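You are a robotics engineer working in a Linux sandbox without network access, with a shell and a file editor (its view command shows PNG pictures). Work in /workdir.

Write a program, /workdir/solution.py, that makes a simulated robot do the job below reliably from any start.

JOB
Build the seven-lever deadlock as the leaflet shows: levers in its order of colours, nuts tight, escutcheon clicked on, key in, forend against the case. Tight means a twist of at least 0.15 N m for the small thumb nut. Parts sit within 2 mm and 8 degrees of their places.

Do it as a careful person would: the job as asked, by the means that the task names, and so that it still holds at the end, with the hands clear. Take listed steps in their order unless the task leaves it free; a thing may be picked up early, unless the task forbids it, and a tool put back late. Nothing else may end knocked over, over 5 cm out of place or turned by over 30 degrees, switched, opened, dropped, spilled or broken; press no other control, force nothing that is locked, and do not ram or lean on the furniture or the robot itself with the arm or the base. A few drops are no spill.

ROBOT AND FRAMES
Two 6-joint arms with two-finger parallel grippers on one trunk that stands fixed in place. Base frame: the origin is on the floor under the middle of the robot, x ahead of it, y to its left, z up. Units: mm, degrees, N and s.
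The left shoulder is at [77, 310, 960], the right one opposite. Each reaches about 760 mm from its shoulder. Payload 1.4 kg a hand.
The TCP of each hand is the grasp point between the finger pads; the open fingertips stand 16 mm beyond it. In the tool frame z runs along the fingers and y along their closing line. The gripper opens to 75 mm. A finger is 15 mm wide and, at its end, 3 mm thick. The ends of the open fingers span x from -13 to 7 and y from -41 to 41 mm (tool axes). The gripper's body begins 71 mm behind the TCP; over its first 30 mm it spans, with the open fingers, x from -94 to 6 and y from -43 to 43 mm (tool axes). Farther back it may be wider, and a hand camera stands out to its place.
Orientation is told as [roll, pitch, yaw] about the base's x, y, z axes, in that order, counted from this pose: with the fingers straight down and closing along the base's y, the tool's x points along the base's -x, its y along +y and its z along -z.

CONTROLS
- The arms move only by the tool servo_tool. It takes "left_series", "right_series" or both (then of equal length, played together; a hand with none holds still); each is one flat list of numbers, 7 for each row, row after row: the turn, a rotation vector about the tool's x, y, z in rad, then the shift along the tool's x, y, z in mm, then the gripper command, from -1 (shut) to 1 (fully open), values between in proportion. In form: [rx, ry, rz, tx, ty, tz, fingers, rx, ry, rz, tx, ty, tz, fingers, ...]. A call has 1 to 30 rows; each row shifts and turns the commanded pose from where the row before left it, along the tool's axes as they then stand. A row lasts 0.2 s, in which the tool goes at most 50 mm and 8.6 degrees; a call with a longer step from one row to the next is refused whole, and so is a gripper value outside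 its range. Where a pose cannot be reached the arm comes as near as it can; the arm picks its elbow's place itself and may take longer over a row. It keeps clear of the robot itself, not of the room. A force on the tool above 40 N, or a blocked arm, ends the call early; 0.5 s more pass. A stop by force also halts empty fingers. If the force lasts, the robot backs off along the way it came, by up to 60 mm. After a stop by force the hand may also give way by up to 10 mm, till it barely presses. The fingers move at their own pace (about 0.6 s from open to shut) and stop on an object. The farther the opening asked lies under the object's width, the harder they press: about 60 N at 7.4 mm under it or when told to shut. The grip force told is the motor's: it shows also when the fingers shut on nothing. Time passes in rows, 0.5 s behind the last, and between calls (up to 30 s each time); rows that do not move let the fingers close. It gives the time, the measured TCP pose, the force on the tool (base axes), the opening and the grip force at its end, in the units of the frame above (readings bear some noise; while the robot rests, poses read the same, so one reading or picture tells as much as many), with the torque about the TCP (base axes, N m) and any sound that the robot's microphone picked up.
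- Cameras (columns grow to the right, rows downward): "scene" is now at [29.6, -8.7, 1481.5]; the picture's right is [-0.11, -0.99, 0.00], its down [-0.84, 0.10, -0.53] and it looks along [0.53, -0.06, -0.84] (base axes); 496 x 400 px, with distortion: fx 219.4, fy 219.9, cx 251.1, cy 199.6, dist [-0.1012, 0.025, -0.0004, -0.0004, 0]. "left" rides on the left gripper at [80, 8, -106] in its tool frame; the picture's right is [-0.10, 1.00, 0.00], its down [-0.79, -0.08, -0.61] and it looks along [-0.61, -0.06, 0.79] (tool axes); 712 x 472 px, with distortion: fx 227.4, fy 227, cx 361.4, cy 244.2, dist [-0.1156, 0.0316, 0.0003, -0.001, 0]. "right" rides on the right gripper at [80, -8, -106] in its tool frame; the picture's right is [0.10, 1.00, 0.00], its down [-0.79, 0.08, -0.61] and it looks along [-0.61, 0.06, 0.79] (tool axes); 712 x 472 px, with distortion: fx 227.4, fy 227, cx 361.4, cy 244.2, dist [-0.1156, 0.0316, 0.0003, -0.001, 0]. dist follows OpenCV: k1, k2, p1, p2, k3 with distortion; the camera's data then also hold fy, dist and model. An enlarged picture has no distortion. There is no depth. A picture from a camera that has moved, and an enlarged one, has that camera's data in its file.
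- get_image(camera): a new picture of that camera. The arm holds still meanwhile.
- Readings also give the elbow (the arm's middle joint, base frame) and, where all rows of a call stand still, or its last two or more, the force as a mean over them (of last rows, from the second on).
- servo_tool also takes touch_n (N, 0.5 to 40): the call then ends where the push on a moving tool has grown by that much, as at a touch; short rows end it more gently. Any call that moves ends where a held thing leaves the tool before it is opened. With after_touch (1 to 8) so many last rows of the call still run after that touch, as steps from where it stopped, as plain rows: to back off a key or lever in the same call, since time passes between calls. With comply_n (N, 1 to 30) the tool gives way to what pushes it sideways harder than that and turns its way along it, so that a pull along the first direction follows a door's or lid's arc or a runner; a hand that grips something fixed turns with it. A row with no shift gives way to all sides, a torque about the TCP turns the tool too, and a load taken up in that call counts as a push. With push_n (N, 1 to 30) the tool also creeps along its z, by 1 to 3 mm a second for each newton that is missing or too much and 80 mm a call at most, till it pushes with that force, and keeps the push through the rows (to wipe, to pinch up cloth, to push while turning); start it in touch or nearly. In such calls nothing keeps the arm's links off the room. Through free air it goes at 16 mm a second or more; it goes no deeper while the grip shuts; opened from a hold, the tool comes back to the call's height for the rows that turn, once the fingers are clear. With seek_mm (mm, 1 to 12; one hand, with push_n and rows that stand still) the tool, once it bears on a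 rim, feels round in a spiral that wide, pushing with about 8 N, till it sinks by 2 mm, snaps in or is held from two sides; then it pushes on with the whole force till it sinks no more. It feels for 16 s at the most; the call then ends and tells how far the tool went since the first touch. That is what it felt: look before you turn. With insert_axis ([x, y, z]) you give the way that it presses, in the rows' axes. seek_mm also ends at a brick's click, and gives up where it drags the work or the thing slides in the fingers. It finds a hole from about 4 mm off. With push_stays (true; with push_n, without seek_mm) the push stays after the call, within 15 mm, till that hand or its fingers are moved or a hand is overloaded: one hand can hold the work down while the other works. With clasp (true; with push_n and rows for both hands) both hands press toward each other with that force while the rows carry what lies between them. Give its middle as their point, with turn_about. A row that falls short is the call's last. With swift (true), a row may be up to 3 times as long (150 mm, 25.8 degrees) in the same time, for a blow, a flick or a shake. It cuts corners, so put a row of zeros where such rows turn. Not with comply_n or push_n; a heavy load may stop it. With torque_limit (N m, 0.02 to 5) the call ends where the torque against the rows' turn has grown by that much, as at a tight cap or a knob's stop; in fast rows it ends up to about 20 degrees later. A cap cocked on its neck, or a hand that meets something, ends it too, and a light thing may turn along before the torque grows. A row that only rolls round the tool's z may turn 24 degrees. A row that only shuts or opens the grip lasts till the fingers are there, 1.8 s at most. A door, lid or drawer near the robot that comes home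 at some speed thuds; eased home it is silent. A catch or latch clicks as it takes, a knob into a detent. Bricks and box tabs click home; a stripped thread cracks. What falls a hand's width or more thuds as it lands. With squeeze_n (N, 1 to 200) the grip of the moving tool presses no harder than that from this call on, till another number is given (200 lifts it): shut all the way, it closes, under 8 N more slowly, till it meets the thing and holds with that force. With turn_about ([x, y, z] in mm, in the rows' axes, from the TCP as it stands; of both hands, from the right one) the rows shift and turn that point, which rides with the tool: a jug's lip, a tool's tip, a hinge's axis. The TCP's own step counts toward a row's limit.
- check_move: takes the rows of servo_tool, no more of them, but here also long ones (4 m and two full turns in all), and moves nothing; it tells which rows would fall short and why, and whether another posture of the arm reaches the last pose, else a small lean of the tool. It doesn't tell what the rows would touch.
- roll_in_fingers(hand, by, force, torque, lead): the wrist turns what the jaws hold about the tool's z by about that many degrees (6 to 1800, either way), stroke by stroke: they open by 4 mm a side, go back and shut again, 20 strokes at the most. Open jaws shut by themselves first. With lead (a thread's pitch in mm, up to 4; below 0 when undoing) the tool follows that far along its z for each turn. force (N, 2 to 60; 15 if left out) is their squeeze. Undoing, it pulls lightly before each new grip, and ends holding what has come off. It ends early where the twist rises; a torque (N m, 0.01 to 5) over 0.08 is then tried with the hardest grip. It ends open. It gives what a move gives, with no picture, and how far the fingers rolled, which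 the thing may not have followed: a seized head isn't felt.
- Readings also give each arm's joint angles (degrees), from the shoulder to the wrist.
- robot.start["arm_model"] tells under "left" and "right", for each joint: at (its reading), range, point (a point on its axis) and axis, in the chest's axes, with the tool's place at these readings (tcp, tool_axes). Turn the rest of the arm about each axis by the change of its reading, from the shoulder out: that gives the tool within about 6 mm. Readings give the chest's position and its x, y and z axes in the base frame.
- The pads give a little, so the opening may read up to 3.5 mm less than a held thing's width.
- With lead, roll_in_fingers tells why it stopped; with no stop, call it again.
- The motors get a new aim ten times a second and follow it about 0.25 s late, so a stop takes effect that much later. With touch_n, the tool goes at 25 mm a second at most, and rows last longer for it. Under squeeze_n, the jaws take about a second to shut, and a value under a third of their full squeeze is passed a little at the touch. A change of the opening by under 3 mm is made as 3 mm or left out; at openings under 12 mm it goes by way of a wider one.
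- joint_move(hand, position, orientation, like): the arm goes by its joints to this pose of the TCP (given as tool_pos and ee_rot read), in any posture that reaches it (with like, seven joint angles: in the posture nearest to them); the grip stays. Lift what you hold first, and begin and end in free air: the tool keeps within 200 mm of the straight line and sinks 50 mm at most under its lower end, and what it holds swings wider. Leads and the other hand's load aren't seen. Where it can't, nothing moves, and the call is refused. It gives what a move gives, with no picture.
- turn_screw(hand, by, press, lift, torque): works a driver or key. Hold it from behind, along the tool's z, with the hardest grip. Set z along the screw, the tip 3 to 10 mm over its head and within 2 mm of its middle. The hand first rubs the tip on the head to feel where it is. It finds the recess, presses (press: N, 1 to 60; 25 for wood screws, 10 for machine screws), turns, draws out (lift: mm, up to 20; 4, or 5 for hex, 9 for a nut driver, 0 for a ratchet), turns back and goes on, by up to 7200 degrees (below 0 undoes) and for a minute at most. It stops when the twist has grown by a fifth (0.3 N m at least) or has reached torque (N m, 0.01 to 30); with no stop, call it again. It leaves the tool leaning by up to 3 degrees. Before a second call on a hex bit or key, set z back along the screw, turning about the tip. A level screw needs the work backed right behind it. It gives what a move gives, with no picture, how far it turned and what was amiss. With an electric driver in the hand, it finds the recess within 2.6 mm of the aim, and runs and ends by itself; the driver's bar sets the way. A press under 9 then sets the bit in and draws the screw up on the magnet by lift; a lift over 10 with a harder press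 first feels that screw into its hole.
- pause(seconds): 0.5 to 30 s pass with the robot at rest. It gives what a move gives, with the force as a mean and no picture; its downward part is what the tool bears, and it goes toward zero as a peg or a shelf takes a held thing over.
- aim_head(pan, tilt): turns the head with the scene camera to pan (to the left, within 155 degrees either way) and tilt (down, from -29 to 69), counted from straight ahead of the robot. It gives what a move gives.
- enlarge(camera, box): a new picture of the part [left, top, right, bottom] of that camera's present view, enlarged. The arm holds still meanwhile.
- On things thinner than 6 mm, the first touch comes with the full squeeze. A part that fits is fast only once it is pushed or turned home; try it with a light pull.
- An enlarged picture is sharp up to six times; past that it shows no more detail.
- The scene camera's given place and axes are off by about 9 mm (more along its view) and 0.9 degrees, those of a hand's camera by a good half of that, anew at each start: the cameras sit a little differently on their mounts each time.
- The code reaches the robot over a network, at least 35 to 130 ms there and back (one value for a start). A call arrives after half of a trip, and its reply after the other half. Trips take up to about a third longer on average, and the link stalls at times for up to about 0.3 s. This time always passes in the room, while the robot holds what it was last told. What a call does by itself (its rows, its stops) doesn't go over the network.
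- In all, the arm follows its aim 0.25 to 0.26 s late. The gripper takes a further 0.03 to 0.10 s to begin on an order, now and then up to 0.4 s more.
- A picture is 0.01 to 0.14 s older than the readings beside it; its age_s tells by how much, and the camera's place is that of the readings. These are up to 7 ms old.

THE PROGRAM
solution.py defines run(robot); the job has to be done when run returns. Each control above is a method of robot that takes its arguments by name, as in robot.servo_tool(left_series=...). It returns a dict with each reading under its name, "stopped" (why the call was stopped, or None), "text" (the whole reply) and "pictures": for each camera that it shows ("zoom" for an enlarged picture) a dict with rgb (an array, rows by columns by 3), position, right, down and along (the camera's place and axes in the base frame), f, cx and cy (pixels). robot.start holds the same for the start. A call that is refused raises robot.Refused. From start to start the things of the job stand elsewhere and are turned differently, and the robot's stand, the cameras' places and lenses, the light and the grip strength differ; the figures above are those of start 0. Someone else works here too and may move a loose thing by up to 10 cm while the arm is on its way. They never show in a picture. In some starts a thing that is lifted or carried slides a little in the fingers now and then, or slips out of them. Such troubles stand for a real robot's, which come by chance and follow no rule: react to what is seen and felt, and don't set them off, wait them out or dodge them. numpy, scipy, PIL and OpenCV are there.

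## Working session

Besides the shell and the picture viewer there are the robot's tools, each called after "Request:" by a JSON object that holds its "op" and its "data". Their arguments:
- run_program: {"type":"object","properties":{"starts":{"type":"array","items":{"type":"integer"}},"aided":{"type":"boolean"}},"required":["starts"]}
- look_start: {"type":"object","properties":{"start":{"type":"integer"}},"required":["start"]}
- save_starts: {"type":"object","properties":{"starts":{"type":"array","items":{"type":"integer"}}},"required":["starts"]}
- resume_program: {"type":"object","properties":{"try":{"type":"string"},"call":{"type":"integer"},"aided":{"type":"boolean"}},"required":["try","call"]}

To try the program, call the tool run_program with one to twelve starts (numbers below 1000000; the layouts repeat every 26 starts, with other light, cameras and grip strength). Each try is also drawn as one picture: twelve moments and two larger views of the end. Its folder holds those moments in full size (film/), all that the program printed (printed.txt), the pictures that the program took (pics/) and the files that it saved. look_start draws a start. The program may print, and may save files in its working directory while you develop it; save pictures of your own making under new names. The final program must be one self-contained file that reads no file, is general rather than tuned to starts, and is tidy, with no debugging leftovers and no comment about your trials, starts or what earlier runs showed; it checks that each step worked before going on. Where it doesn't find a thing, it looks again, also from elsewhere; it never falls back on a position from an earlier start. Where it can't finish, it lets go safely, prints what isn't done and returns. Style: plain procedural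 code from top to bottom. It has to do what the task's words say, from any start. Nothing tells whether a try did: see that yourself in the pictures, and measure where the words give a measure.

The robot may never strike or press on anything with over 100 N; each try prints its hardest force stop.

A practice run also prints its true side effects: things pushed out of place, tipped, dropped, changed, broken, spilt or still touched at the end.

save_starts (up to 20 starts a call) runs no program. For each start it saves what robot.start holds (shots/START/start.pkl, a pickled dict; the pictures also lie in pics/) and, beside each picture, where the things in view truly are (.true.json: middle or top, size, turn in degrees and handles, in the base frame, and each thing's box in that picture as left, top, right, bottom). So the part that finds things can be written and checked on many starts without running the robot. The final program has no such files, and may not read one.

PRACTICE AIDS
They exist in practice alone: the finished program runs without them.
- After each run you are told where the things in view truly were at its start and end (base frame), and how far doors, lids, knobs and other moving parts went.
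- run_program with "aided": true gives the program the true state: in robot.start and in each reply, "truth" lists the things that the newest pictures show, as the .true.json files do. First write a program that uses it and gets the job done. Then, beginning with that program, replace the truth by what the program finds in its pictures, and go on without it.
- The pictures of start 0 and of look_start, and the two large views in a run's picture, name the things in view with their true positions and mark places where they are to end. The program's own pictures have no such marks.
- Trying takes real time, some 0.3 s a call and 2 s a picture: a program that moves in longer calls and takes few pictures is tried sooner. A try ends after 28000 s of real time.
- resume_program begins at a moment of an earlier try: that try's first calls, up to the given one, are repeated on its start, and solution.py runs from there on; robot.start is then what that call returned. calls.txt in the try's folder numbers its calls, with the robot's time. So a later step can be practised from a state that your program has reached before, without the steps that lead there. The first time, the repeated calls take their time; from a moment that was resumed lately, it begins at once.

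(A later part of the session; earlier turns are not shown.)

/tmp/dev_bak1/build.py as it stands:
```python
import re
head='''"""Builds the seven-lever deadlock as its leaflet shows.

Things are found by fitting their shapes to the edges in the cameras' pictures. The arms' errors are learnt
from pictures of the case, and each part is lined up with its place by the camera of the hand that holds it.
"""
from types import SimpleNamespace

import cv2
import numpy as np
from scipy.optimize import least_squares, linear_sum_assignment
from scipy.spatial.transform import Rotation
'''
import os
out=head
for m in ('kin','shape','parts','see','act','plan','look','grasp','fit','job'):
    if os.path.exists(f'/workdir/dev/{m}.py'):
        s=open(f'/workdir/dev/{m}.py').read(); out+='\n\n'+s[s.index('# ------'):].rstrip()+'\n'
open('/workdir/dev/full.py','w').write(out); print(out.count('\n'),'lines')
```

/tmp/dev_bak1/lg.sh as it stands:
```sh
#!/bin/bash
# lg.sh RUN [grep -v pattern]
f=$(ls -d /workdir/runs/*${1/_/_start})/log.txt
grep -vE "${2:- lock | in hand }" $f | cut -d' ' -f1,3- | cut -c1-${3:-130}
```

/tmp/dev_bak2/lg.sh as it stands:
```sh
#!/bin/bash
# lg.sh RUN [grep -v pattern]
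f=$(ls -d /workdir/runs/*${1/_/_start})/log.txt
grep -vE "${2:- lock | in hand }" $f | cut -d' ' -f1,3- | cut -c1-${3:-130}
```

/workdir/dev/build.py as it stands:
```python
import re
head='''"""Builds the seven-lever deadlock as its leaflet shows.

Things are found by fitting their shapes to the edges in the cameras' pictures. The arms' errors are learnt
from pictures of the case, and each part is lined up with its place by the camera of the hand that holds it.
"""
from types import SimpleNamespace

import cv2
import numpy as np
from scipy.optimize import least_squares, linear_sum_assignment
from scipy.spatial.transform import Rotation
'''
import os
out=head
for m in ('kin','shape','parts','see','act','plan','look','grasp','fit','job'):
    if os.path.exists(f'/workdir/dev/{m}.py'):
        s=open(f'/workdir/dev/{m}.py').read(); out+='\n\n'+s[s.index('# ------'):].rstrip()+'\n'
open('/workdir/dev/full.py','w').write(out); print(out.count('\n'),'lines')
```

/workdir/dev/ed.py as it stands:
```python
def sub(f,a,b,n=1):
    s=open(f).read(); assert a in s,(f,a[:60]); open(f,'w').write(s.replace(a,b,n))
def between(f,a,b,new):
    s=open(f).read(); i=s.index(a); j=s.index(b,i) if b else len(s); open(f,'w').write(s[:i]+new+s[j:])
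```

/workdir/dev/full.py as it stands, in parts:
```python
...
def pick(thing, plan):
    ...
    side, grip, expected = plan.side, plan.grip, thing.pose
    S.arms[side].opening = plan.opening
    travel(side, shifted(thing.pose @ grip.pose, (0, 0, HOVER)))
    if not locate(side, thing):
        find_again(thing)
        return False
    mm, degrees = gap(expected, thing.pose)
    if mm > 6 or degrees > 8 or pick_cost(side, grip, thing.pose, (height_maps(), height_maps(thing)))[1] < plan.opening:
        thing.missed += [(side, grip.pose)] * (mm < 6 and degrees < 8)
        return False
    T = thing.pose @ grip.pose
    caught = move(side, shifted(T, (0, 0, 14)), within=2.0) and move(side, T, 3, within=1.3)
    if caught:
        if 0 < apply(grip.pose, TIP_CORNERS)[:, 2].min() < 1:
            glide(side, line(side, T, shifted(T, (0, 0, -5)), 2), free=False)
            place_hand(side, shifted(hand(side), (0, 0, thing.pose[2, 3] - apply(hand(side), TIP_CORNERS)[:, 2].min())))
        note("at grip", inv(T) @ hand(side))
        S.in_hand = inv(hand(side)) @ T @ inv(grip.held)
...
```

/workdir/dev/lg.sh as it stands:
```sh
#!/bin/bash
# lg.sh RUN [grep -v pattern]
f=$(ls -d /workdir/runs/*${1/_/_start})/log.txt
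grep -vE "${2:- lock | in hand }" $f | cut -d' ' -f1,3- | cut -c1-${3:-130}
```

```bash
cd /workdir/dev; cat look.py
```

```text
from scipy.optimize import least_squares, linear_sum_assignment
from plan import *

# ---------------------------------------------------------------- finding things
# A thing has a kind, a pose, a shape, and a stand (a shape in its frame) while it rests on one.
TOP = flat(500, -10, TABLE)
TOP_HALF = (330, 570)
FINGER_REACH = 1.3    # mm by which the fingers reach beyond their fitted outline
KIT = {"case": 1, "key": 1, "forend": 1, "cover": 1, "slide": 1, "lever": 7, "guide": 1, "escutcheon": 1, "nut": 2}


def stitch(pics, f):
    """Joins enlarged pictures of one camera into one."""
    low = np.min([-np.array([p["cx"], p["cy"]]) / p["f"] for p in pics], 0) * f
    high = np.max([(np.array(p["rgb"].shape[1::-1]) - (p["cx"], p["cy"])) / p["f"] for p in pics], 0) * f
    size = tuple(int(n) for n in high - low)
    total, weight = np.zeros((*size[::-1], 3), np.float32), np.zeros(size[::-1], np.float32)
    for p in pics:
        k = f / p["f"]
        M = np.array([[k, 0, -k * p["cx"] - low[0]], [0, k, -k * p["cy"] - low[1]]])
        fade = np.outer(*[np.minimum(np.arange(n), np.arange(n)[::-1]).clip(0, 20) for n in p["rgb"].shape[:2]])
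        fade = cv2.warpAffine(fade.astype(np.float32), M, size) + 1e-4
        total += fade[..., None] * cv2.warpAffine(p["rgb"], M, size, flags=cv2.INTER_CUBIC, borderMode=cv2.BORDER_REPLICATE)
        weight += fade
    return {**pics[0], "rgb": (total / weight[..., None]).round().astype(np.uint8), "f": f, "cx": -low[0], "cy": -low[1]}


def top_view():
    """The whole work top in one sharp view from the scene camera."""
    lens = S.lenses["scene"]
    rim = apply(TOP, [(x * TOP_HALF[0], y * TOP_HALF[1], z) for x in (-1, 1) for y in (-1, 0, 1) for z in (0, 40)])
    uv = np.clip(lens_pixels("scene", apply(inv(S.head), rim)), 0, lens["size"])
    tile = lens["size"] * max(lens["f"] / 1250, 1 / 6)
    low, high = uv.min(0), uv.max(0) - tile
    xs, ys = (np.linspace(a, b, int(np.ceil((b - a) / t / 0.92)) + 1) for a, b, t in zip(low, high, tile))
    pics = [enlarge("scene", np.array([x, y]), np.array([x, y]) + tile) for y in ys for x in xs]
    return {**make_view(stitch(pics, 1300.0)), "pose": S.head, "name": "scene"}


def lay_flat(C, thing, T, z):
    """The level pose at height z that shows to the camera at C as T (camera frame) does."""
    W = C @ T
    mid = corners(looks(thing), np.eye(4)).mean(0) * (thing.kind != "leaflet")
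    origin, seen = C[:3, 3], apply(W, mid)
    level = pose(R=W[:3, :3]) if thing.kind == "leaflet" else flat(yaw=yaw_of(W))
    return shifted(level, origin + (seen - origin) * (z + mid[2] - origin[2]) / (seen[2] - origin[2]) - apply(level, mid))


def face_colour(view, T, spots):
    """The median log colour at spots of a face with pose T (camera frame)."""
    uv = np.clip(np.round(pixels(view, apply(T, spots))).astype(int), 0, view["size"] - 1)
    return np.log(np.median(view["rgb"][uv[:, 1], uv[:, 0]], 0) + 8.0)


def lever_colour(view, lever):
    """A lever's colour in a view of the scene camera, from the part of it that the robot does not hide."""
    spots = np.array([(x, y, LEVER) for x in (-18, -15, -12, -8, -4, 0, 24, 27) for y in (-5, -2, 2, 5)])
    C = inv(view["pose"])
    shown = ~hidden(apply(C, apply(lever.pose, spots) - (6, 0, 0)), apply(C, ROBOT["quads"]))
    return face_colour(view, C @ lever.pose, spots[shown] if shown.any() else spots[:4])


def colour_gaps(some, others):
    d = np.array(some)[:, None] - np.array(others)
    light = d.mean(2, keepdims=True)
    return ((d - light) ** 2).sum(2) + 0.2 * light[..., 0] ** 2


def overlap(a, b):
    """Whether two things would take the same room on the top."""
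    hulls = [cv2.convexHull(corners(t.shape, t.pose)[:, :2].astype(np.float32)) for t in (a, b)]
    return cv2.intersectConvexConvex(*hulls)[0] > 0.25 * min(cv2.contourArea(h) for h in hulls)


def sightings(view, kind, height, on_stand, centre, half, count):
    """Things of a kind that may be in the view at that height, within half of centre, each with its score."""
    C = inv(view["pose"])
    yaw, turn = (0, 0) if kind == "nut" else (-90, 30) if kind == "case" else (-90, 90) if on_stand and kind != "lever" else (0, 180)
    mark = placed(MARKS[kind] if on_stand or kind not in STANDS else SHAPES[kind], flat(yaw=yaw))
    found = []
    for guess in scan(view, mark, C @ flat(*centre[:2], height), half, turn, count=count):
        thing = SimpleNamespace(kind=kind, shape=SHAPES[kind], stand=STANDS[kind][1] if on_stand else None, built=kind == "case", sure=False, missed=[])
        shape = thing.stand if on_stand and kind == "cover" else looks(thing)
        thing.seen, thing.score = search(view, shape, guess @ flat(yaw=yaw), 4, 0, (0.7, 0.7, 3, 5, 5, 6), apply(C, ROBOT["quads"]), 1)
        thing.pose = lay_flat(view["pose"], thing, thing.seen, height)
        found.append(thing)
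    return found


def first_places(view, kind, centre, half, count):
    """Sightings of things that lie as they were laid out."""
    return sightings(view, kind, TABLE + STANDS.get(kind, (0,))[0], kind in STANDS, centre, half, count)


def pick_out(view, found, count, known):
    """The best of the sightings that are neither hidden by known things nor in their place."""
    chosen = []
    for thing in sorted(found, key=lambda t: -t.score):
        if len(chosen) == count or thing.score < 0.5:
            break
        middle = apply(thing.seen, corners(thing.shape, np.eye(4)).mean(0, keepdims=True))
        behind = thing.kind != "case" and hidden(middle, screens(view, known + chosen))[0]
        if not behind and not any(overlap(thing, other) for other in known + chosen if other.kind != "leaflet"):
            chosen.append(thing)
    return chosen


def screens(view, things, side=None):
    """The faces of the things, and of that hand's fingers, in the view's frame."""
    quads = [ROBOT["quads"]] + [apply(t.pose, looks(t)["quads"]) for t in things]
    if side:
        quads.append(apply(hand(side), fingers(S.now[side + "_opening"])["quads"]))
    return apply(inv(view["pose"]), np.concatenate(quads))


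def survey():
    """Finds the leaflet, the case and all parts."""
    view = top_view()
    for kind, count in KIT.items():
        found = first_places(view, kind, TOP[:3, 3], TOP_HALF, 10 + 3 * count)
        S.things += pick_out(view, found, count, S.things)
    return view


def find_sheet(view):
    """The pose (camera frame) and score of the bright four-cornered sheet that has the leaflet's panels."""
    grey = cv2.GaussianBlur(view["rgb"].min(2), (0, 0), 0.7)
    K = np.array([[view["f"], 0, view["c"][0]], [0, view["f"], view["c"][1]], [0, 0, 1]])
    fits = [(np.eye(4), 0.0)]
    for level in range(60, 250, 8):
        for contour in cv2.findContours(np.uint8(grey > level), cv2.RETR_EXTERNAL, cv2.CHAIN_APPROX_SIMPLE)[0]:
            hull = cv2.convexHull(contour, clockwise=True)
            quad = cv2.approxPolyDP(hull, 0.02 * cv2.arcLength(hull, True), True)[:, 0].astype(float)
            if len(quad) == 4 and cv2.contourArea(hull) > 0.04 * view["f"] ** 2:
                quad = np.roll(quad, -np.argmax(quad[:, 1] - quad[:, 0]), 0)
                _, turn, shift = cv2.solvePnP(np.c_[SHEET, np.zeros(4)], quad, K, None, flags=cv2.SOLVEPNP_SQPNP)
                T = pose(shift.ravel(), rot(np.degrees(turn.ravel())))
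                fits.append(refine(view, SHAPES["leaflet"], T, T, (5, 5, 5, 20, 20, 30), reaches=(3, 2, 1.5, 1)))
    return max(fits, key=lambda fit: fit[1])


def read_leaflet():
    """Finds the leaflet, and gives the colours that it shows for the seven levers, first to last."""
    region = [(x, y, z) for x in (450, 1050) for y in (-480, 480) for z in (TABLE, TABLE + 320)]
    for least in (0.3, 0.5):
        view = look("scene", np.array(region))
        T, score = find_sheet(view)
        if score < least:
            return None
        region = corners(SHAPES["leaflet"], view["pose"] @ T, 25)
    leaflet = SimpleNamespace(kind="leaflet", shape=SHAPES["leaflet"], stand=None, built=False, seen=T)
    leaflet.pose = lay_flat(view["pose"], leaflet, T, TABLE)
    S.things.append(leaflet)
    lever = np.array([(32.5 + k, 51.5 - 0.33 * k + d, 0) for k in range(-4, 3) for d in (-1, 0, 1)])
    return [face_colour(view, T, lever + (PANEL_X + PANEL_W * (k % 6), PANEL_Y + PANEL_H * (2 - k // 6), 0)) for k in range(2, 9)]


def find_fingers(side):
    """Finds where the hand's camera sits, from its picture of the fingers."""
    arm = S.arms[side]
    poses = []
    for opening in (75, 45):
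        shape = fingers(set_jaws(side, opening))
        view = look(side, apply(hand(side), [(x, y, z) for x in (-35, 15) for y in (-58, 58) for z in (-25, 25)]))
        fits = [search(view, shape, inv(arm.mount) @ flat(z=z), 9, 0, (0.4, 0.4, 0.4, 4, 4, 4)) for z in (-5, 0, 5)]
        poses.append(max(fits, key=lambda fit: fit[1]))
    if min(score for _, score in poses) < 0.4:
        return False
    arm.mount = flat(z=-FINGER_REACH) @ inv(blend(poses[0][0], poses[1][0], 0.5))
    return True


def viewpoints(side, point, maps, distance=100.0):
    """Joint angles at which the hand's camera has the point in view from well above."""
    found = []
    for yaw in range(-120, 121, 20):
        for lean in (0, -20, -40):
            T = tool_pose(point, yaw, lean) @ flat(-15 + 0.7 * lean, 0, -distance)
            q = inverse(side, T)
            if joint_room(q) > 8 and hand_room(maps, T, 75, "wide") > 35:
                found.append(q)
    return found


def look_round(point, radius):
    """A hand camera's view of the top within radius of the point, or None where no hand can have one."""
    maps = height_maps()
    for distance in (1.2 * radius, 1.2 * radius + 60, 1.2 * radius + 120):
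        aim = np.array([np.clip(point[0], 250, 700), point[1], TABLE + 20])
        options = [(side, q) for side in SIGN for q in viewpoints(side, aim, maps, distance)]
        if options:
            cameras = [(forward(side, q) @ S.arms[side].mount)[:3, 3] for side, q in options]
            costs = [np.linalg.norm(C[:2] - (max(point[0], 230), point[1])) + 60 * (side != S.working) for C, (side, _) in zip(cameras, options)]
            side, q = options[int(np.argmin(costs))]
            S.arms[side].opening = 75.0
            travel(side, forward(side, q), 25)
            return look(side, corners(block(-radius, radius, -radius, radius, 0, 30), flat(*point[:2], TABLE)))
    return None


def adjust(sights, mounts, head):
    """Fits the joints' offsets, the cameras' poses and the landmarks' places to all sights of the landmarks."""
    marks = list({id(thing): thing for _, _, thing, _ in sights}.values())
    start = [t.pose for t in marks]

    def unpack(x):
        for k, (side, arm) in enumerate(S.arms.items()):
            arm.offset = arm.usual = x[9 * k:9 * k + 6]
            arm.mount = pose(R=rot(x[9 * k + 6:9 * k + 9])) @ mounts[side]
        S.head = head @ pose(x[21:24], rot(x[18:21]))
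        for thing, T, (dx, dy, yaw) in zip(marks, start, x[24:].reshape(-1, 3)):
            thing.pose = T @ flat(dx, dy, 0, yaw)

    def errors(x):
        unpack(x)
        out = [x[:24] / np.r_[np.tile([0.7] + [1.5] * 5 + [0.4] * 3, 2), [0.6] * 3, 5, 5, 9]]
        for name, q, thing, seen in sights:
            C = S.head if name == "scene" else forward(name, q + S.arms[name].offset) @ S.arms[name].mount
            a, b = (corners(looks(thing), T) for T in (seen, inv(C) @ thing.pose))
            miss = (a[:, :2] / a[:, 2:] - b[:, :2] / b[:, 2:]) * a[:, 2].mean() / 1.5
            out.append(miss.ravel() / (1 + (miss ** 2).mean() / 4) ** 0.25)
        return np.concatenate(out)

    fit = least_squares(errors, np.zeros(24 + 3 * len(marks)), method="lm")
    return errors(fit.x)


def calibration_tour(side):
    """Things to look at with a hand, each with the joint angles for it: the case from three sides, and parts far apart."""
    case, maps, tour = of_kind("case")[0], height_maps(), []
    options = viewpoints(side, apply(case.pose, (0, 0, 40)), maps)
    for _ in range(min(3, len(options))):
        tour.append((case, max(options, key=lambda q: min([np.linalg.norm(q - seen) for _, seen in tour], default=-abs(q[5])))))
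    parts = [(t, viewpoints(side, t.pose[:3, 3], maps)) for t in of_kind("lever", "key", "slide") if t.pose[1, 3] * SIGN[side] > -100]
    parts = [(t, min(options, key=lambda q: abs(q[5]))) for t, options in parts if options]
    for _ in range(min(2, len(parts))):
        tour.append(max(parts, key=lambda part: min([gap(part[0].pose, t.pose)[0] for t, _ in tour], default=0)))
    return tour


def match(shot):
    """The pose (camera frame) in which a shot's thing shows, or None."""
    side, thing = shot.side, shot.thing
    C = inv(forward(side, shot.q + S.arms[side].offset) @ S.arms[side].mount)
    tilts = [(0, 0, 0)] + [(a, b, 0) for a in (-4, 4) for b in (-4, 4)] * (thing.kind == "case")
    for tilt in tilts:
        for z in (0, -14, 14, -28, 28)[:5 if thing.kind == "case" else 3]:
            guess = C @ thing.pose @ pose((0, 0, z), rot(tilt))
            seen, score = search(shot.view, looks(thing), guess, 26 if thing.kind == "lever" else 50, 8, (3, 3, 3, 8, 8, 10), shot.hide, 2)
            if score > 0.52:
                return seen
    return None


def calibrate():
    """Looks at the case and some parts with each hand, to learn where the hands and the scene camera truly are."""
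    case = of_kind("case")[0]
    mounts, head = {side: arm.mount for side, arm in S.arms.items()}, S.head
    sights, unmatched = [("scene", None, case, case.seen)], []

    def add_sight(shot):
        seen = match(shot)
        note("sight", shot.side, shot.thing, seen is not None)
        if seen is not None:
            sights.extend([("scene", None, shot.thing, shot.thing.seen)] * (shot.thing is not case) + [(shot.side, shot.q, shot.thing, seen)])
            adjust(sights, mounts, head)
            for thing in S.things:
                if not any(thing is sight[2] for sight in sights):
                    thing.pose = lay_flat(S.head, thing, thing.seen, thing.pose[2, 3])
        return seen is not None

    for side in S.arms:
        for thing, q in calibration_tour(side):
            travel(side, forward(side, q), 35)
            view = look(side, corners(looks(thing), thing.pose, (45, 45, 0)))
            shot = SimpleNamespace(side=side, q=read_joints(side), thing=thing, view=view, hide=screens(view, [], side))
            if not add_sight(shot):
                unmatched.append(shot)
    for shot in unmatched:
        add_sight(shot)
    for side in S.arms:
        if sum(name == side for name, *_ in sights) < 2:
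            raise Stuck(f"the {side} hand's camera does not find the case")


def near(point, without=None):
    return [t for t in S.things if t is not without and t is not S.held and np.linalg.norm(t.pose[:2, 3] - point[:2]) < 170]


def place_hand(side, T):
    """Takes it that the hand truly is at T."""
    S.arms[side].offset = inverse(side, T) - read_joints(side)


def locate(side, thing):
    """Measures a loose thing's pose with a hand's camera; False where it is not there."""
    halves = (0, 180) if not thing.sure and thing.kind in ("guide", "escutcheon", "forend", "cover", "key") else (0,)
    for radius, turn, heights in ((9, 10, (0,)), (24, 20, (-7, 0, 7))):
        view = look(side, corners(looks(thing), thing.pose, (radius + 3, radius + 3, 0)))
        C, hide, spread = inv(view["pose"]), screens(view, near(thing.pose[:3, 3], thing), side), (0.5, 0.5, 4, 6, 6, 3)
        fits = [max((search(view, looks(thing), C @ thing.pose @ flat(z=z, yaw=yaw), radius, turn * (thing.kind != "nut"), spread, hide)
                     for z in heights), key=lambda fit: fit[1]) for yaw in halves]
        T, score = fits[int(fits[-1][1] > fits[0][1] + 0.1 * (thing.stand is not None))]
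        note("locate", thing, [f[1] for f in fits], inv(thing.pose) @ view["pose"] @ T)
        if score > (0.38 if thing.kind == "cover" else 0.45):
            break
    else:
        return False
    if thing.kind == "lever" and not thing.sure:
        shapes = [lever_shape(cut) for cut in range(len(BELLIES))]
        (T, _), thing.shape = max(((refine(view, s, T, T, spread, hide, (2.5, 1.5, 1)), s) for s in shapes), key=lambda fit: fit[0][1])
    W, z = view["pose"] @ T, thing.pose[2, 3]
    place_hand(side, shifted(hand(side), (0, 0, z - W[2, 3])))
    thing.pose, thing.sure = flat(W[0, 3], W[1, 3], z, yaw_of(W)), True
    return True


def search_views(last):
    """Views in which to look for a lost thing, each with the middle and half size of what it shows."""
    if last is not None:
        yield look_round(last, 60), last, 60
        park()
        yield top_view(), TOP[:3, 3], TOP_HALF
    spots = [np.array([x, y, TABLE]) for x in (230, 400, 570, 720) for y in range(-425, 426, 170)]
    for spot in spots if last is None else sorted(spots, key=lambda spot: np.linalg.norm(spot - last)):
        yield look_round(spot, 110), spot, 100


def find_missing():
    """Looks with the hands for the parts that the scene camera does not show."""
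    views = search_views(None)
    while missing := [kind for kind, count in KIT.items() if len(of_kind(kind)) < count]:
        view, centre, half = next(views, (None, None, None))
        if centre is None:
            raise Stuck(f"the {missing[0]} is nowhere to be seen")
        for kind in missing if view else ():
            S.things += pick_out(view, first_places(view, kind, centre, half, 10), KIT[kind] - len(of_kind(kind)), S.things)


def support(top, thing):
    """The height of what lies under a thing."""
    own = surface(thing.shape["quads"], 6.0) * (0.6, 0.6, 0)
    return thing.pose[2, 3] - headroom(top, apply(thing.pose, own))


def find_again(thing):
    """Looks for a thing that is not where it was: round that place, on the whole top, then everywhere from close by."""
    others, last = [t for t in S.things if t is not thing], thing.pose[:3, 3]
    stood = thing.stand is not None
    if stood:
        S.stands.append(placed(thing.stand, thing.pose))
        thing.stand = None
    top = height_maps(thing)["tight"]
    for view, centre, half in search_views(last):
        if view:
            found = [s for height in {TABLE, support(top, thing)} for s in sightings(view, thing.kind, height, False, centre, half, 12)]
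            found = [s for s in found if abs(support(top, s) - s.pose[2, 3]) < 3]
            found += first_places(view, thing.kind, centre, half, 12) if stood and thing.kind != "lever" else []
            for sighting in pick_out(view, found, 1, others):
                note("found again", thing, sighting.score, sighting.pose, inv(thing.pose) @ sighting.pose)
                thing.pose, thing.stand, thing.sure = sighting.pose, sighting.stand, False
                return
    raise Stuck(f"the {thing.kind} is nowhere to be seen")


def lock_shape():
    """The case with all that is built into it and shows, in the case's frame."""
    frame = inv(of_kind("case")[0].pose)
    return join(*[placed(t.shape, frame @ t.pose) for t in S.things if t.built and t.kind != "cover"])


def look_at_lock(side):
    """Finds where the hand truly is from a picture of the lock; gives the view, or None where the lock does not show."""
    case = of_kind("case")[0]
    points = corners(SHAPES["case"], case.pose, (4, -8, 0))
    if S.held:
        points = np.vstack([points, corners(S.held.shape, hand(side) @ S.in_hand, 6)])
    view = look(side, points)
    hide = screens(view, [t for t in near(case.pose[:3, 3]) if not t.built], side)
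    if S.held:
        hide = np.concatenate([hide, apply(inv(S.arms[side].mount) @ S.in_hand, looks(S.held)["quads"])])
    guess, shape, spread = inv(view["pose"]) @ case.pose, lock_shape(), (0.3, 0.3, 0.6, 4, 4, 3)
    T, score = max(refine(view, shape, guess, guess, spread, hide), search(view, shape, guess, 6, 0, spread, hide, 1), key=lambda fit: fit[1])
    for z in (0, -9, 9):
        if score < 0.42:
            T, score = max((T, score), search(view, shape, guess @ flat(z=z), 22, 3, (1.5, 1.5, 2, 6, 6, 6), hide), key=lambda fit: fit[1])
    note("lock", score, inv(guess) @ T)
    if score < 0.36:
        return None
    view["pose"] = case.pose @ inv(T)
    place_hand(side, view["pose"] @ inv(S.arms[side].mount))
    return view


def find_in_hand(side, view):
    """Measures how the held thing sits in the fingers; False where it does not show well enough."""
    mount, thing = S.arms[side].mount, S.held
    hide, guess = screens(view, near(hand(side)[:3, 3]), side), inv(mount) @ S.in_hand
    turns = thing.kind != "nut"
    spread = (1.5, 1.5, 1.5 if turns else 0.01, 2, 2, 2)
    fits = [refine(view, looks(thing), guess, guess, spread, hide), search(view, looks(thing), guess, 4, 4 * turns, spread, hide, 2)]
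    T, score = fits[int(fits[1][1] > fits[0][1] + 0.03)]
    if score < (0.3 if thing.kind == "cover" else 0.5):
        slid = [inv(mount) @ pose((0, 0, 12 + z), rot((0, tilt, 0))) @ flat(z=-12) @ S.in_hand for tilt in range(-21, 22, 7) for z in (-3, 0, 3)]
        wider = max((search(view, looks(thing), P, 7, 6 * turns, spread, hide, 1) for P in slid), key=lambda fit: fit[1])
        T, score = wider if wider[1] > score + 0.1 else (T, score)
    note("in hand", thing, score, inv(guess) @ T)
    if score > 0.33:
        S.in_hand = mount @ T
    return score > 0.33
```

```bash
cd /workdir/dev; cat plan.py; cat > e.py <<'E'
from ed import *
sub('grasp.py','''        thing.missed += [(side, grip.pose)] * (mm < 6 and degrees < 8)
''','''        if mm < 6 and degrees < 8:
            thing.missed.append((side, grip.pose))
''')
E
python3 e.py; python3 build.py; grep -nE "\] \* \(" full.py
```

```text
from act import *

# ---------------------------------------------------------------- room for the hands
CELL = 0.5
MAP_LOW, MAP_SIZE = np.array([0.0, -750.0]), np.array([2000, 3000])
PARK = {"left": tool_pose((250, 470, 980)), "right": tool_pose((250, -470, 980))}


def surface(quads, step):
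    """Points spread over faces."""
    points = []
    for a, b, c, d in quads:
        n, m = (int(max(np.linalg.norm(p), np.linalg.norm(q)) / step) + 2 for p, q in ((b - a, c - d), (d - a, c - b)))
        u, v = (g.reshape(-1, 1) for g in np.meshgrid(np.linspace(0, 1, n), np.linspace(0, 1, m)))
        points.append((a + u * (b - a)) * (1 - v) + (d + u * (c - d)) * v)
    return np.unique(np.concatenate(points).round(1), axis=0)


FINGER_POINTS = surface(SHAPES["finger"]["quads"], 2.0)
FINGER_POINTS[:, 0] -= np.clip(-3 - FINGER_POINTS[:, 0] / 2, 0, 2)
HAND_CAMERA = placed(block(-21, 21, -32, 32, -23, 0), pose((80, 0, -106), rot((0, -37.5, 0))))
BODY = join(block(-94, 6, -43, 43, -101, -71), block(-94, 6, -50, 50, -250, -101), block(6, 75, -32, 32, -135, -100), HAND_CAMERA)
BODY_POINTS = surface(BODY["quads"], 12.0)


def of_kind(*kinds):
    return [thing for thing in S.things if thing.kind in kinds]


def looks(thing):
    """The thing with its stand as a camera sees it: the cover hides nothing."""
    shape = {**thing.shape, "quads": thing.shape["quads"][:0]} if thing.kind == "cover" else thing.shape
    return shape if thing.stand is None else join(shape, thing.stand)


def height_maps(without=None):
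    """The heights of all that stands on the top, in tenths of a mm: as they are, and widened by 2.5 and 10 mm."""
    shapes = [ROBOT, *S.stands, *[placed(t.stand, t.pose) for t in S.things if t.stand is not None]]
    shapes += [placed(t.shape, t.pose) for t in S.things if t is not without and t is not S.held]
    shapes += [placed(GUIDE_ROOM, t.pose) for t in of_kind("guide") if t.built]
    quads = np.concatenate([shape["quads"] for shape in shapes])
    quads = quads[np.cross(quads[:, 2] - quads[:, 0], quads[:, 3] - quads[:, 1])[:, 2] > 1e-3]
    top = np.zeros(MAP_SIZE[::-1], np.uint16)
    for quad in quads[np.argsort(quads[..., 2].max(1))]:
        cv2.fillConvexPoly(top, np.int32((quad[:, :2] - MAP_LOW) / CELL * 8), max(10 * (quad[:, 2].max() - TABLE), 0), shift=3)
    return {"tight": top, "near": cv2.dilate(top, np.ones((11, 11), np.uint8)), "wide": cv2.dilate(top, np.ones((41, 41), np.uint8))}


def headroom(top, points):
    """How far the points could be lowered before one of them meets something."""
    i = np.clip(np.round((points[:, :2] - MAP_LOW) / CELL).astype(int), 0, MAP_SIZE - 1)
    return (points[:, 2] - TABLE - top[i[:, 1], i[:, 0]] / 10).min()


def hand_room(maps, T, opening, margin):
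    """How far the hand could be lowered from T before it meets something."""
    finger = FINGER_POINTS + (0, opening / 2, 0)
    both = apply(T, np.concatenate([finger, finger * (1, -1, 1)]))
    return min(headroom(maps[margin], both), headroom(maps["wide"], apply(T, BODY_POINTS)) - 5)


def travel(side, T, margin=12.0):
    """Takes the hand, and what it holds, to T by the lowest way that clears everything; the other arm makes room first."""
    arm = S.arms[side]
    if S.working not in (side, None):
        park()
    S.working, arm.offset = side, arm.usual
    maps, opening = height_maps(), max(arm.opening, S.now[side + "_opening"])
    load = np.zeros((1, 3)) if S.held is None else apply(S.in_hand, surface(S.held.shape["quads"], 8.0))
    for _ in range(3):
        if arm.lost:
            arm.lost = False
            glide(side, line(side, hand(side), shifted(hand(side), (0, 0, 15)), 8))
            anchor(side)
        start = hand(side)
        for height in TABLE + np.arange(20, 320, 15):
            A, B = (shifted(P, (0, 0, max(height - P[2, 3], 0))) for P in (start, T))
            a, b = (np.clip(inverse(side, P), Q_LOW + 4, Q_HIGH - 4) for P in (A, B))
            mm, degrees = gap(A, B)
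            way = [a + s * (b - a) for s in eased(int(max(mm / 24, degrees / 4.5, abs(b - a).max() / 5)) + 2)]
            poses = [forward(side, a + s * (b - a)) for s in np.linspace(0, 1, 2 * len(way))]
            if all(min(hand_room(maps, P, opening, "wide"), headroom(maps["wide"], apply(P, load))) > margin for P in poses):
                break
        up, down = (line(side, P, Q, 14) if gap(P, Q)[0] > 1 else [] for P, Q in ((start, poses[0]), (poses[-1], T)))
        if glide(side, up + way + down):
            return
    raise Stuck(f"the {side} arm is stopped on its way")


def park():
    if S.working:
        travel(S.working, PARK[S.working], 25)
    S.working = None
1913 lines
417:    P = ends[edge, 0] + part[:, None] * (ends[edge, 1] - ends[edge, 0])
430:    return a + part[:, None] * (b - a), (b - a) / np.linalg.norm(b - a, axis=1, keepdims=True)
1082:    tilts = [(0, 0, 0)] + [(a, b, 0) for a in (-4, 4) for b in (-4, 4)] * (thing.kind == "case")
1102:            sights.extend([("scene", None, shot.thing, shot.thing.seen)] * (shot.thing is not case) + [(shot.side, shot.q, shot.thing, seen)])
1497:    own = corners(thing.shape, np.eye(4))[:4] * (0.7, 0.7, 1) if thing.kind != "nut" else np.zeros((1, 3))
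```

```bash
cd /workdir/dev; python3 sm.py 32 5 3 36
```

```text
== 032_start3
 69 v24 gui l L.94/.76 p4 =.87 .87 [.1 -.0 -.1|-.3 -.3 -.3]
 97 v32 sli r STAGE L.68 <107 ! servo_tool stopped in row 30 (right hand): the held thing left the tool; the commanded pos> <107 SLIPPED slide [261.1 -220.5 774.4|1.7 -0.6 -12.0]> <111 found again slide 0.87 [252.5 -226.3 740.0|0.0 0.0 -18.6] [-7.5 -8.4 -34.1|-1.8 0.3 -6.6]>
111 v35 sli r L.86 p3 s2 =.76 .76 [-.3 -.1 .2|-.4 -.3 -.0]
136 v42 lev l STAGE L.84 <149 ! servo_tool stopped in row 5 (left hand): the held thing left the tool; the commanded pose > <149 SLIPPED lever [200.0 121.6 827.9|-0.3 -0.3 164.0]> <153 found again lever 0.78 [205.8 119.5 758.1|0.0 0.0 164.9] [-5.9 0.7 -69.8|0.2 -0.2 0.9]>
153 v45 lev l STAGE L.84
170 v47 lev l L.80 p5 s2 =.72 .72 [-.3 .4 .3|.7 .1 -.1]
200 v56 lev l STAGE L.80
   File "/workdir/dev/full.py", line 1903, in run
   File "/workdir/dev/full.py", line 1715, in install
   File "/workdir/dev/full.py", line 1418, in pick
   TypeError: can't multiply sequence by non-int of type 'numpy.bool'
== 032_start36
 52 v17 gui r L.94/.72 p2 =.93 .93 [-.1 -.2 -.6|.1 .2 .0]
 72 v23 sli r L.81 p4 s6 =.81 .81 [.4 .7 -.1|.8 .2 .1]
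105 v32 lev l L.77 p2 s1 =.74 .74 [-.1 .4 .5|.2 -.7 1.1]
126 v38 lev l L.68 p2 s1 =.81 .81 [.2 -.1 .2|.5 -.2 .3]
148 v44 lev l L.68 p2 s2 =.71 .71 [.2 .5 .5|.2 -.6 1.0]
170 v50 lev l L.66 p5 s1 =.80 .80 [.2 .3 .7|.2 -.6 1.2]
195 v59 lev l L.61 p2 s1 =.64 .64 [.2 .1 .3|-.1 -.3 .2]
215 v65 lev l L.66 p2 s1 =.86 .86 [.3 -.2 .1|.4 .1 .2]
235 v71 lev l L.67 p3 s1 =.78 .78 [-.1 -.2 .1|.4 -.0 .1]
258 v78 cov r L.77/.68 p3 s1 =.75 .75 [.2 .0 .9|.6 .5 -.1]
280 v85 nut r L.86 p2 s1 =.79 .18 [-.1 .2 4.8|.5 .2 -.0] h12 <365 ! servo_tool stopped in row 1 (left hand): the force on the tool passed its limit at 40 N (t> h9 n2
428 v114 nut r L.77 p2 =.71 .21 [-.3 .0 4.9|-.1 .3 .0] h21 n2
574 v143 esc r L.74/.57
   File "/workdir/dev/full.py", line 1903, in run
   File "/workdir/dev/full.py", line 1715, in install
   File "/workdir/dev/full.py", line 1418, in pick
   TypeError: can't multiply sequence by non-int of type 'numpy.bool'
== 032_start5
 54 v17 gui l L.89/.62 p2 =.84 .84 [-.1 .0 .1|.1 -.1 .2]
 77 v23 sli r STAGE L.82
 92 v25 sli l L.67 p2 s3 =.75 .75 [.0 .4 .3|1.0 .1 -.0]
114 v31 lev l L.80 p2 s1 =.66 .66 [-.3 -.0 .2|.9 .4 -.4]
135 v37 lev l STAGE L.67
149 v39 lev l L.73 p2 s2 =.70 .70 [.2 -.1 .4|1.2 .0 -.1]
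172 v45 lev l STAGE L.59
184 v47 lev l L.75 p2 s2 =.75 .75 [.2 -.2 .1|.6 .2 .2]
208 v53 lev l L.68 p3 s2 =.70 .70 [.2 .1 .6|.5 .4 -.2]
231 v60 lev l L.62 p2 s1 =.56 .56 [.1 -.3 .7|2.2 .1 -.2]
251 v66 lev l L.66 p2 s1 =.71 .71 [.2 .0 .6|.4 .6 -.1]
273 v72 lev l L.67 p2 =.71 .71 [-.0 .2 .4|.5 .3 .3]
291 v78 cov l L.59/.55 p3 s2 =.59 .59 [-.2 -.5 .2|-.2 .1 .1]
316 v85 nut r L.67 p2 s1 =.71 .20 [-.8 -.1 5.3|-.2 .7 .0] h16 n2
433 v109 nut r L.76 p2 s1 =.76 .63 [-.0 -.1 7.3|.0 -.2 -.0] h18 n2
565 v135 esc r L.72/.60 p6 =.71 .71 [-.3 .1 .7|.6 .2 .3] <592 push left [419.3 114.6 822.7|3.5 -180.0 -0.0]> <599 ! servo_tool None heard: snap> =.67 .67 [-.2 -.2 -.0|.6 .3 .2]
604 v147 key r L.77/.69 p3 s3 =.49 .49 [.0 .1 -.6|.3 -.4 -.4]
631 v154 for r L.77/.77 p9 s12
```

```bash
cd /workdir/dev; ./lg.sh 32_5 'zzzz' 150 | sed -n '/plan forend/,$p' | head -80; ./lg.sh 32_36 'zzz' 420 | sed -n '/^35[0-9] /,/^375/p'; grep -E "^(36[0-9]) " ../runs/032_start36/glide.txt; sed -n 360,368p ../runs/032_start36/calls.txt | cut -c1-200
```

```text
631 v154 plan forend right [-0.0 -40.8 40.3|-109.8 109.8 30.4] 4.63 0.13 22 None
633 v155 locate forend (0.77 0.77) [-0.2 3.1 -3.3|-0.4 -0.1 0.4]
636 v155 at grip [0.1 0.4 -0.3|-0.0 0.0 -0.1]
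637 v155 gripped 3.60 4
639 v156 in hand forend 0.62 [-0.4 0.5 1.2|-0.3 -0.5 1.4]
641 v157 lock 0.44 [0.1 0.3 -1.8|-0.3 0.1 0.0]
641 v157 in hand forend 0.51 [0.0 0.2 0.1|-0.1 -0.0 -0.1]
643 v158 lock 0.46 [-0.9 -0.4 0.3|-0.2 0.0 0.1]
643 v158 in hand forend 0.53 [0.1 0.3 0.4|-0.2 -0.2 -0.1]
643 v158 peck 0 3.99 [21.0 1.1 0.5|-0.1 -0.2 -0.1]
645 v159 lock 0.46 [-0.6 -0.2 -0.1|-0.0 0.0 0.1]
645 v159 in hand forend 0.62 [0.2 4.5 -0.0|-0.0 -0.5 -0.4]
645 v159 peck 1 -0.03 [17.0 3.7 -1.2|-0.2 -1.2 -0.7]
647 v160 lock 0.45 [-0.0 -0.2 -0.2|-0.0 0.0 -0.1]
647 v160 in hand forend 0.69 [-2.5 1.6 0.2|-0.1 0.5 2.9]
647 v160 peck 2 -2.61 [14.4 2.6 -0.2|-0.3 -0.5 2.7]
648 v160 sink 0 14.39 14.58 1.57 (-0.90 -2.20 -0.40)
649 v160 sink 1 14.58 14.31 3.28 (-1.60 -2.70 -1.20)
650 v160 sink 2 14.31 13.95 3.45 (-2.70 -2.00 -1.80)
652 v161 lock 0.48 [2.1 3.0 0.5|0.0 -0.0 0.0]
652 v161 in hand forend 0.70 [-0.1 0.1 0.3|0.1 -0.0 0.2]
654 v162 lock 0.45 [-1.9 -2.4 -0.4|-0.0 0.1 0.2]
654 v162 in hand forend 0.53 [-0.1 0.2 0.7|0.5 0.2 0.0]
654 v162 peck 0 5.08 [22.1 2.4 1.7|0.6 0.3 -0.1]
656 v163 lock 0.45 [-0.4 -0.4 0.0|-0.0 -0.0 0.1]
656 v163 in hand forend 0.66 [-0.0 -0.1 -0.2|0.1 0.0 0.0]
656 v163 peck 1 -3.26 [13.7 0.5 -0.5|-0.1 -0.5 -0.0]
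657 v163 sink 0 13.74 12.72 2.72 (-1.30 -2.50 -1.90)
658 v163 sink 1 12.72 14.00 3.26 (-0.70 -1.00 0.10)
659 v163 sink 2 14.00 13.90 2.83 (-0.40 -1.70 -1.40)
661 v164 lock 0.47 [2.0 2.6 -0.5|-0.1 0.0 -0.1]
661 v164 in hand forend 0.69 [-0.0 -0.0 0.2|0.3 0.0 -0.0]
663 v165 lock 0.45 [-1.6 -2.2 0.2|0.1 -0.0 0.1]
663 v165 in hand forend 0.54 [-0.0 0.0 0.1|-0.0 0.1 0.0]
663 v165 peck 0 2.77 [19.8 3.0 1.9|0.1 0.4 0.0]
665 v166 lock 0.46 [-0.1 -0.1 0.5|-0.0 0.0 0.0]
665 v166 in hand forend 0.71 [-0.0 -0.1 -0.1|-0.1 -0.1 -0.0]
665 v166 peck 1 -3.35 [13.6 -0.3 -0.6|-0.3 -0.0 -0.2]
666 v166 sink 0 13.65 13.34 0.49 (-1.60 -1.50 -0.70)
667 v166 sink 1 13.34 13.71 3.32 (-0.60 -2.50 -2.10)
668 v166 sink 2 13.71 14.04 3.83 (-0.90 -2.60 -0.30)
670 v167 lock 0.47 [1.9 2.5 -0.2|-0.1 0.0 -0.1]
670 v167 in hand forend 0.70 [-0.0 0.0 0.4|0.4 0.1 -0.0]
672 v168 lock 0.44 [-1.9 -2.7 -0.3|0.1 -0.1 0.1]
672 v168 in hand forend 0.53 [0.0 -0.1 -0.1|0.0 0.0 0.0]
672 v168 peck 0 5.31 [22.3 2.5 1.5|-0.1 0.3 -0.2]
674 v169 lock 0.45 [-0.2 0.0 0.2|0.0 0.0 -0.1]
674 v169 in hand forend 0.73 [-0.0 -0.1 -0.6|-0.7 -0.0 -0.0]
674 v169 peck 1 -3.19 [13.8 0.4 -0.8|-1.0 -0.4 -0.2]
675 v169 sink 0 13.81 12.92 2.65 (-2.10 -1.90 -1.60)
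676 v169 sink 1 12.92 13.94 3.50 (-2.00 -2.90 -2.10)
677 v169 sink 2 13.94 13.86 3.73 (-2.10 -3.10 -1.00)
682 v169 let go -21.84 -0.52 12
354 v101 lock 0.60 [-1.0 -0.1 -1.2|-0.1 0.0 0.1]
354 v101 nut 0.69 (0.68 0.68 0.69 0.68 0.10 0.15 0.21 0.20)
354 v101 height 2.53 (-179.00)
359 v102 lock 0.61 [1.1 -0.2 0.3|-0.0 -0.1 -0.1]
359 v102 nut 0.67 (0.67 0.67 0.66 0.67 0.15 0.18 0.20 0.20)
359 v102 height 2.36 (61.00)
364 v103 lock 0.60 [-0.0 0.7 1.0|0.1 0.0 0.1]
364 v103 nut 0.68 (0.68 0.68 0.68 0.68 0.15 0.23 0.25 0.23)
364 v103 height 1.86 (-58.00)
365 v103 ! servo_tool stopped in row 1 (left hand): the force on the tool passed its limit at 40 N (the readings are from after the  
369 v104 lock 0.60 [0.0 0.2 -0.4|-0.0 0.0 -0.0]
369 v104 nut 0.67 (0.67 0.66 0.65 0.22 0.14 0.21 0.21 0.19)
369 v104 height 1.49 (-174.00)
376 v105 lock 0.61 [-0.1 -0.4 0.7|-0.0 0.0 0.0]
376 v105 nut 0.69 (0.69 0.69 0.69 0.13 0.16 0.21 0.22 0.20)
376 v105 height 1.27 (68.00)
381 v106 lock 0.62 [-0.1 0.3 -0.6|-0.0 0.0 0.0]
381 v106 nut 0.70 (0.69 0.70 0.70 0.13 0.13 0.24 0.23 0.21)
381 v106 height 1.12 (-53.00)
386 v107 lock 0.61 [0.3 0.0 0.1|0.0 -0.0 0.0]
386 v107 nut 0.69 (0.68 0.69 0.68 0.12 0.12 0.23 0.21 0.20)
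386 v107 height 0.91 (-171.00)
391 v108 lock 0.60 [-0.0 -0.1 0.1|0.0 -0.0 -0.0]
391 v108 nut 0.67 (0.67 0.67 0.67 0.12 0.10 0.24 0.20 0.19)
391 v108 height 0.58 (72.00)
396 v109 lock 0.62 [0.2 0.4 1.0|0.1 -0.1 0.0]
396 v109 nut 0.68 (0.68 0.67 0.67 0.12 0.22 0.23 0.19 0.11)
396 v109 height 0.24 (-47.00)
401 v110 lock 0.60 [-1.7 0.8 -0.6|-0.1 0.0 0.2]
401 v110 nut 0.67 (0.67 0.67 0.14 0.15 0.22 0.24 0.21 0.08)
401 v110 height 0.06 (-165.00)
406 v111 lock 0.59 [1.6 -1.3 -0.4|-0.1 0.1 -0.3]
406 v111 nut 0.66 (0.66 0.66 0.11 0.12 0.22 0.21 0.22 0.08)
406 v111 height 0.02 (-170.00)
411 v112 lock 0.61 [-0.7 0.5 0.2|0.0 -0.0 0.1]
411 v112 nut 0.69 (0.69 0.69 0.13 0.14 0.24 0.24 0.21 0.08)
411 v112 height 0.11 (-171.00)
416 v113 lock 0.60 [0.3 0.3 0.8|0.1 -0.1 -0.0]
418 v113 nip 1.72 0.19 19.80 (169.00)
421 v114 lock 0.56 [0.5 0.0 -0.7|0.0 -0.2 0.3]
425 v114 nip 1.80 0.24 19.80 (168.00)
428 v114 CHECKPOINT nut real 1087
428 v114 plan nut right [-3.7 0.0 19.7|0.0 156.0 0.0] 1.12 0.00 38.50 None
433 v115 locate nut (0.77) [-1.1 0.9 -0.7|-0.1 0.1 0.1]
435 v115 at grip [0.3 0.3 0.7|0.1 0.1 -0.0]
436 v115 gripped 19.80 20.50
438 v116 in hand nut 0.82 [0.9 0.2 2.0|0.1 0.2 -0.0]
440 v117 lock 0.62 [-0.2 -0.6 1.3|0.2 -0.0 0.2]
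440 v117 in hand nut 0.82 [0.1 -0.1 -0.1|-0.1 0.2 0.0]
442 v118 lock 0.62 [1.9 1.1 -0.3|0.0 0.1 -0.2]
442 v118 in hand nut 0.84 [-0.1 -0.0 0.1|0.0 0.1 0.0]
442 v118 peck 0 1.75 [-1.8 2.3 12.8|-0.1 -0.0 0.4]
444 v119 lock 0.60 [-0.1 -0.1 0.0|0.0 -0.0 0.0]
444 v119 in hand nut 0.82 [0.1 0.0 -0.3|-0.0 0.3 0.0]
444 v119 peck 1 -6.19 [-0.4 -0.1 4.9|0.1 0.1 -0.2]
444 v119 before release 5.00 (4.91 0.39)
445 v119 let go -5.40 -0.10 12
449 v120 lock 0.66 [-0.1 0.1 0.5|-0.0 -0.0 0.0]
449 v120 seated nut 0.71 0.21 [-0.3 0.0 4.9|-0.1 0.3 0.0]
449 v120 CHECKPOINT nut real 1134
449 v120 stroke right 19 [522.2 -45.2 811.7|-121.9 106.9 25.9]
451 v121 lock 0.61 [0.1 0.0 1.6|-0.2 0.4 0.2]
451 v121 nut 0.74 (0.16 0.24 0.73 0.74 0.74 0.73 0.18 0.27)
451 v121 height 4.80 (175.00 168.00)
457 v122 lock 0.57 [-0.0 0.2 0.0|0.0 0.2 0.0]
457 v122 nut 0.76 (0.19 0.24 0.76 0.76 0.75 0.15 0.14 0.24)
457 v122 height 4.44 (41.00 168.00)
463 v123 lock 0.58 [-0.1 -0.1 -0.4|0.1 0.0 -0.0]
463 v123 nut 0.77 (0.17 0.75 0.76 0.77 0.77 0.12 0.14 0.26)
463 v123 height 4.34 (-93.00 168.00)
469 v124 lock 0.56 [-1.1 -0.9 -0.3|0.0 0.0 0.1]
469 v124 nut 0.74 (0.16 0.73 0.74 0.74 0.74 0.10 0.13 0.23)
469 v124 height 4.17 (132.00 168.00)
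474 v125 lock 0.55 [0.9 0.9 0.9|-0.1 0.0 -0.0]
474 v125 nut 0.75 (0.13 0.75 0.75 0.75 0.75 0.16 0.13 0.22)
474 v125 height 3.75 (-3.00 168.00)
479 v126 lock 0.56 [-1.1 -1.7 -1.1|-0.1 -0.0 0.1]
479 v126 nut 0.74 (0.12 0.74 0.74 0.74 0.16 0.13 0.23 0.24)
479 v126 height 3.53 (-138.00 168.00)
484 v127 lock 0.55 [1.1 1.4 0.5|-0.0 -0.0 -0.0]
484 v127 nut 0.75 (0.15 0.75 0.75 0.75 0.17 0.13 0.20 0.24)
484 v127 height 3.09 (86.00 168.00)
489 v128 lock 0.57 [-0.0 0.0 -0.1|0.2 0.0 -0.2]
489 v128 nut 0.76 (0.15 0.75 0.75 0.76 0.16 0.15 0.26 0.25)
489 v128 height 2.97 (-49.00 168.00)
494 v129 lock 0.56 [-0.1 0.2 0.1|0.1 0.0 0.1]
494 v129 nut 0.75 (0.74 0.75 0.74 0.73 0.12 0.15 0.26 0.27)
494 v129 height 2.53 (176.00 168.00)
499 v130 lock 0.58 [0.4 -0.2 -0.5|0.1 -0.1 -0.0]
499 v130 nut 0.74 (0.73 0.73 0.74 0.73 0.13 0.14 0.25 0.26)
499 v130 height 2.39 (41.00 168.00)
504 v131 lock 0.56 [-0.6 0.6 0.1|0.1 0.1 -0.1]
504 v131 nut 0.71 (0.70 0.71 0.71 0.13 0.17 0.26 0.28 0.28)
504 v131 height 2.12 (-94.00 168.00)
509 v132 lock 0.57 [-0.3 -0.4 -0.0|0.1 -0.0 0.1]
509 v132 nut 0.71 (0.70 0.70 0.71 0.17 0.18 0.25 0.27 0.22)
509 v132 height 1.92 (131.00 168.00)
514 v133 lock 0.55 [0.5 0.1 0.4|0.1 -0.0 -0.0]
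514 v133 nut 0.71 (0.71 0.70 0.71 0.19 0.21 0.25 0.26 0.24)
514 v133 height 1.60 (-3.00 168.00)
519 v134 lock 0.56 [0.2 0.0 0.0|-0.0 -0.0 -0.0]
519 v134 nut 0.74 (0.74 0.74 0.73 0.20 0.22 0.29 0.28 0.23)
519 v134 height 1.10 (-139.00 168.00)
524 v135 lock 0.57 [0.3 0.3 -0.1|-0.0 -0.0 0.0]
524 v135 nut 0.74 (0.74 0.74 0.72 0.20 0.20 0.25 0.23 0.23)
524 v135 height 0.91 (87.00 168.00)
529 v136 lock 0.57 [-0.5 0.2 0.1|0.1 0.0 -0.1]
529 v136 nut 0.72 (0.72 0.72 0.72 0.18 0.18 0.27 0.25 0.24)
529 v136 height 0.73 (-49.00 168.00)
534 v137 lock 0.56 [0.2 -0.1 -0.0|0.0 0.0 0.1]
534 v137 nut 0.75 (0.73 0.75 0.19 0.19 0.17 0.22 0.26 0.14)
534 v137 height 0.45 (-180.00 168.00)
539 v138 lock 0.58 [-1.1 -1.2 -0.0|-0.1 -0.1 0.1]
539 v138 nut 0.73 (0.72 0.73 0.18 0.20 0.16 0.26 0.27 0.11)
539 v138 height 0.41 (179.00 168.00)
544 v139 lock 0.58 [-0.6 0.8 1.3|0.1 0.1 -0.0]
544 v139 nut 0.73 (0.73 0.73 0.19 0.18 0.24 0.25 0.26 0.12)
544 v139 height 0.29 (171.00 168.00)
549 v140 lock 0.58 [2.0 0.5 -0.3|-0.1 -0.0 -0.1]
549 v140 nut 0.77 (0.77 0.77 0.25 0.21 0.20 0.30 0.21 0.12)
549 v140 height 0.27 (171.00 168.00)
555 v141 lock 0.57 [-1.3 -1.0 -1.1|-0.0 -0.1 0.2]
555 v141 nut 0.74 (0.74 0.74 0.17 0.20 0.25 0.27 0.25 0.12)
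555 v141 height 0.27 (171.00 168.00)
560 v142 lock 0.57 [0.9 0.5 0.2|-0.0 0.0 -0.1]
562 v142 nip 1.79 0.15 19.40 (158.00 168.00)
565 v143 lock 0.65 [-1.4 0.4 0.4|-0.2 0.0 -0.1]
571 v143 nip 1.10 0.26 19.40 (155.00 168.00)
574 v143 CHECKPOINT nut real 1465
574 v143 plan escutcheon right [-0.0 -3.7 23.2|-114.0 114.0 24.2] 1.12 0.49 39.60 None
576 v144 locate escutcheon (0.74 0.57) [0.1 -2.3 -1.0|0.1 0.0 -8.2]
Traceback recent call last):
 File "/workdir/dev/harness.py", line 64, in run
   try: f(robot)
        ~^^^^^^^
 File "/workdir/dev/full.py", line 1903, in run
   install(to_do[0])
   ~~~~~~~^^^^^^^^^^
 File "/workdir/dev/full.py", line 1715, in install
   if not pick(thing, plan):
          ~~~~^^^^^^^^^^^^^
 File "/workdir/dev/full.py", line 1418, in pick
   thing.missed += [(side, grip.pose)] * (mm < 6 and degrees < 8)
                   ~~~~~~~~~~~~~~~~~~~~^~~~~~~~~~~~~~~~~~~~~~~~~~
TypeError: multiply sequence by non-int of type 'numpy.bool'
361 l 17 C q [ 27.00  62.00  50.00  57.00  69.00 -61.00] sag [-1.70  0.20  3.30 -0.10 -0.10  0.00] err [ 0.06  0.09  0.03 -0.33  0.09  0.22] lag [-0.15 -0.68  0.79  0.24 -0.33 -0.41] mm [ 0.60 -0.70 -0.80] f [-8.00  3.00 -2.00]
363 l 17 F q [  33.00   62.00   49.00   58.00  111.00   61.00] sag [-2.00  0.30  3.70 -0.10 -0.00 -0.10] err [ 0.00  0.06  0.14 -0.32  0.09  0.19] lag [ 0.21 -0.60  0.57  0.34  0.06  0.16] mm [ 0.60 -0.20 -1.00] f [-3.00  3.00 -0.00]
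366 l 17 C q [ 27.00  61.00  51.00  57.00  69.00 -61.00] sag [-2.00  0.30  3.70 -0.10 -0.00 -0.10] err [-0.13 -0.45  1.12 -0.85 -0.02  0.00] lag [ 0.04 -0.11 -0.47  1.01 -0.24 -0.28] mm [-0.00  1.30 -1.00] f [-4.00  1.00 -1.00]
368 l 17 F q [  33.00   60.00   50.00   58.00  111.00   61.00] sag [-1.00 -0.10  2.00  0.00 -0.10 -0.10] err [-0.02 -1.09  1.21 -0.15 -0.26  0.12] lag [ 0.23  0.52 -0.55  0.31  0.37  0.15] mm [-2.30  0.70  3.80] f [-5.00  4.00 -0.00]
360 778.0 s servo_tool
361 781.9 s servo_tool
362 783.3 s servo_tool
363 787.2 s servo_tool
364 787.5 s enlarge
365 790.0 s servo_tool
366 794.0 s servo_tool
367 794.9 s servo_tool
368 798.9 s servo_tool
```

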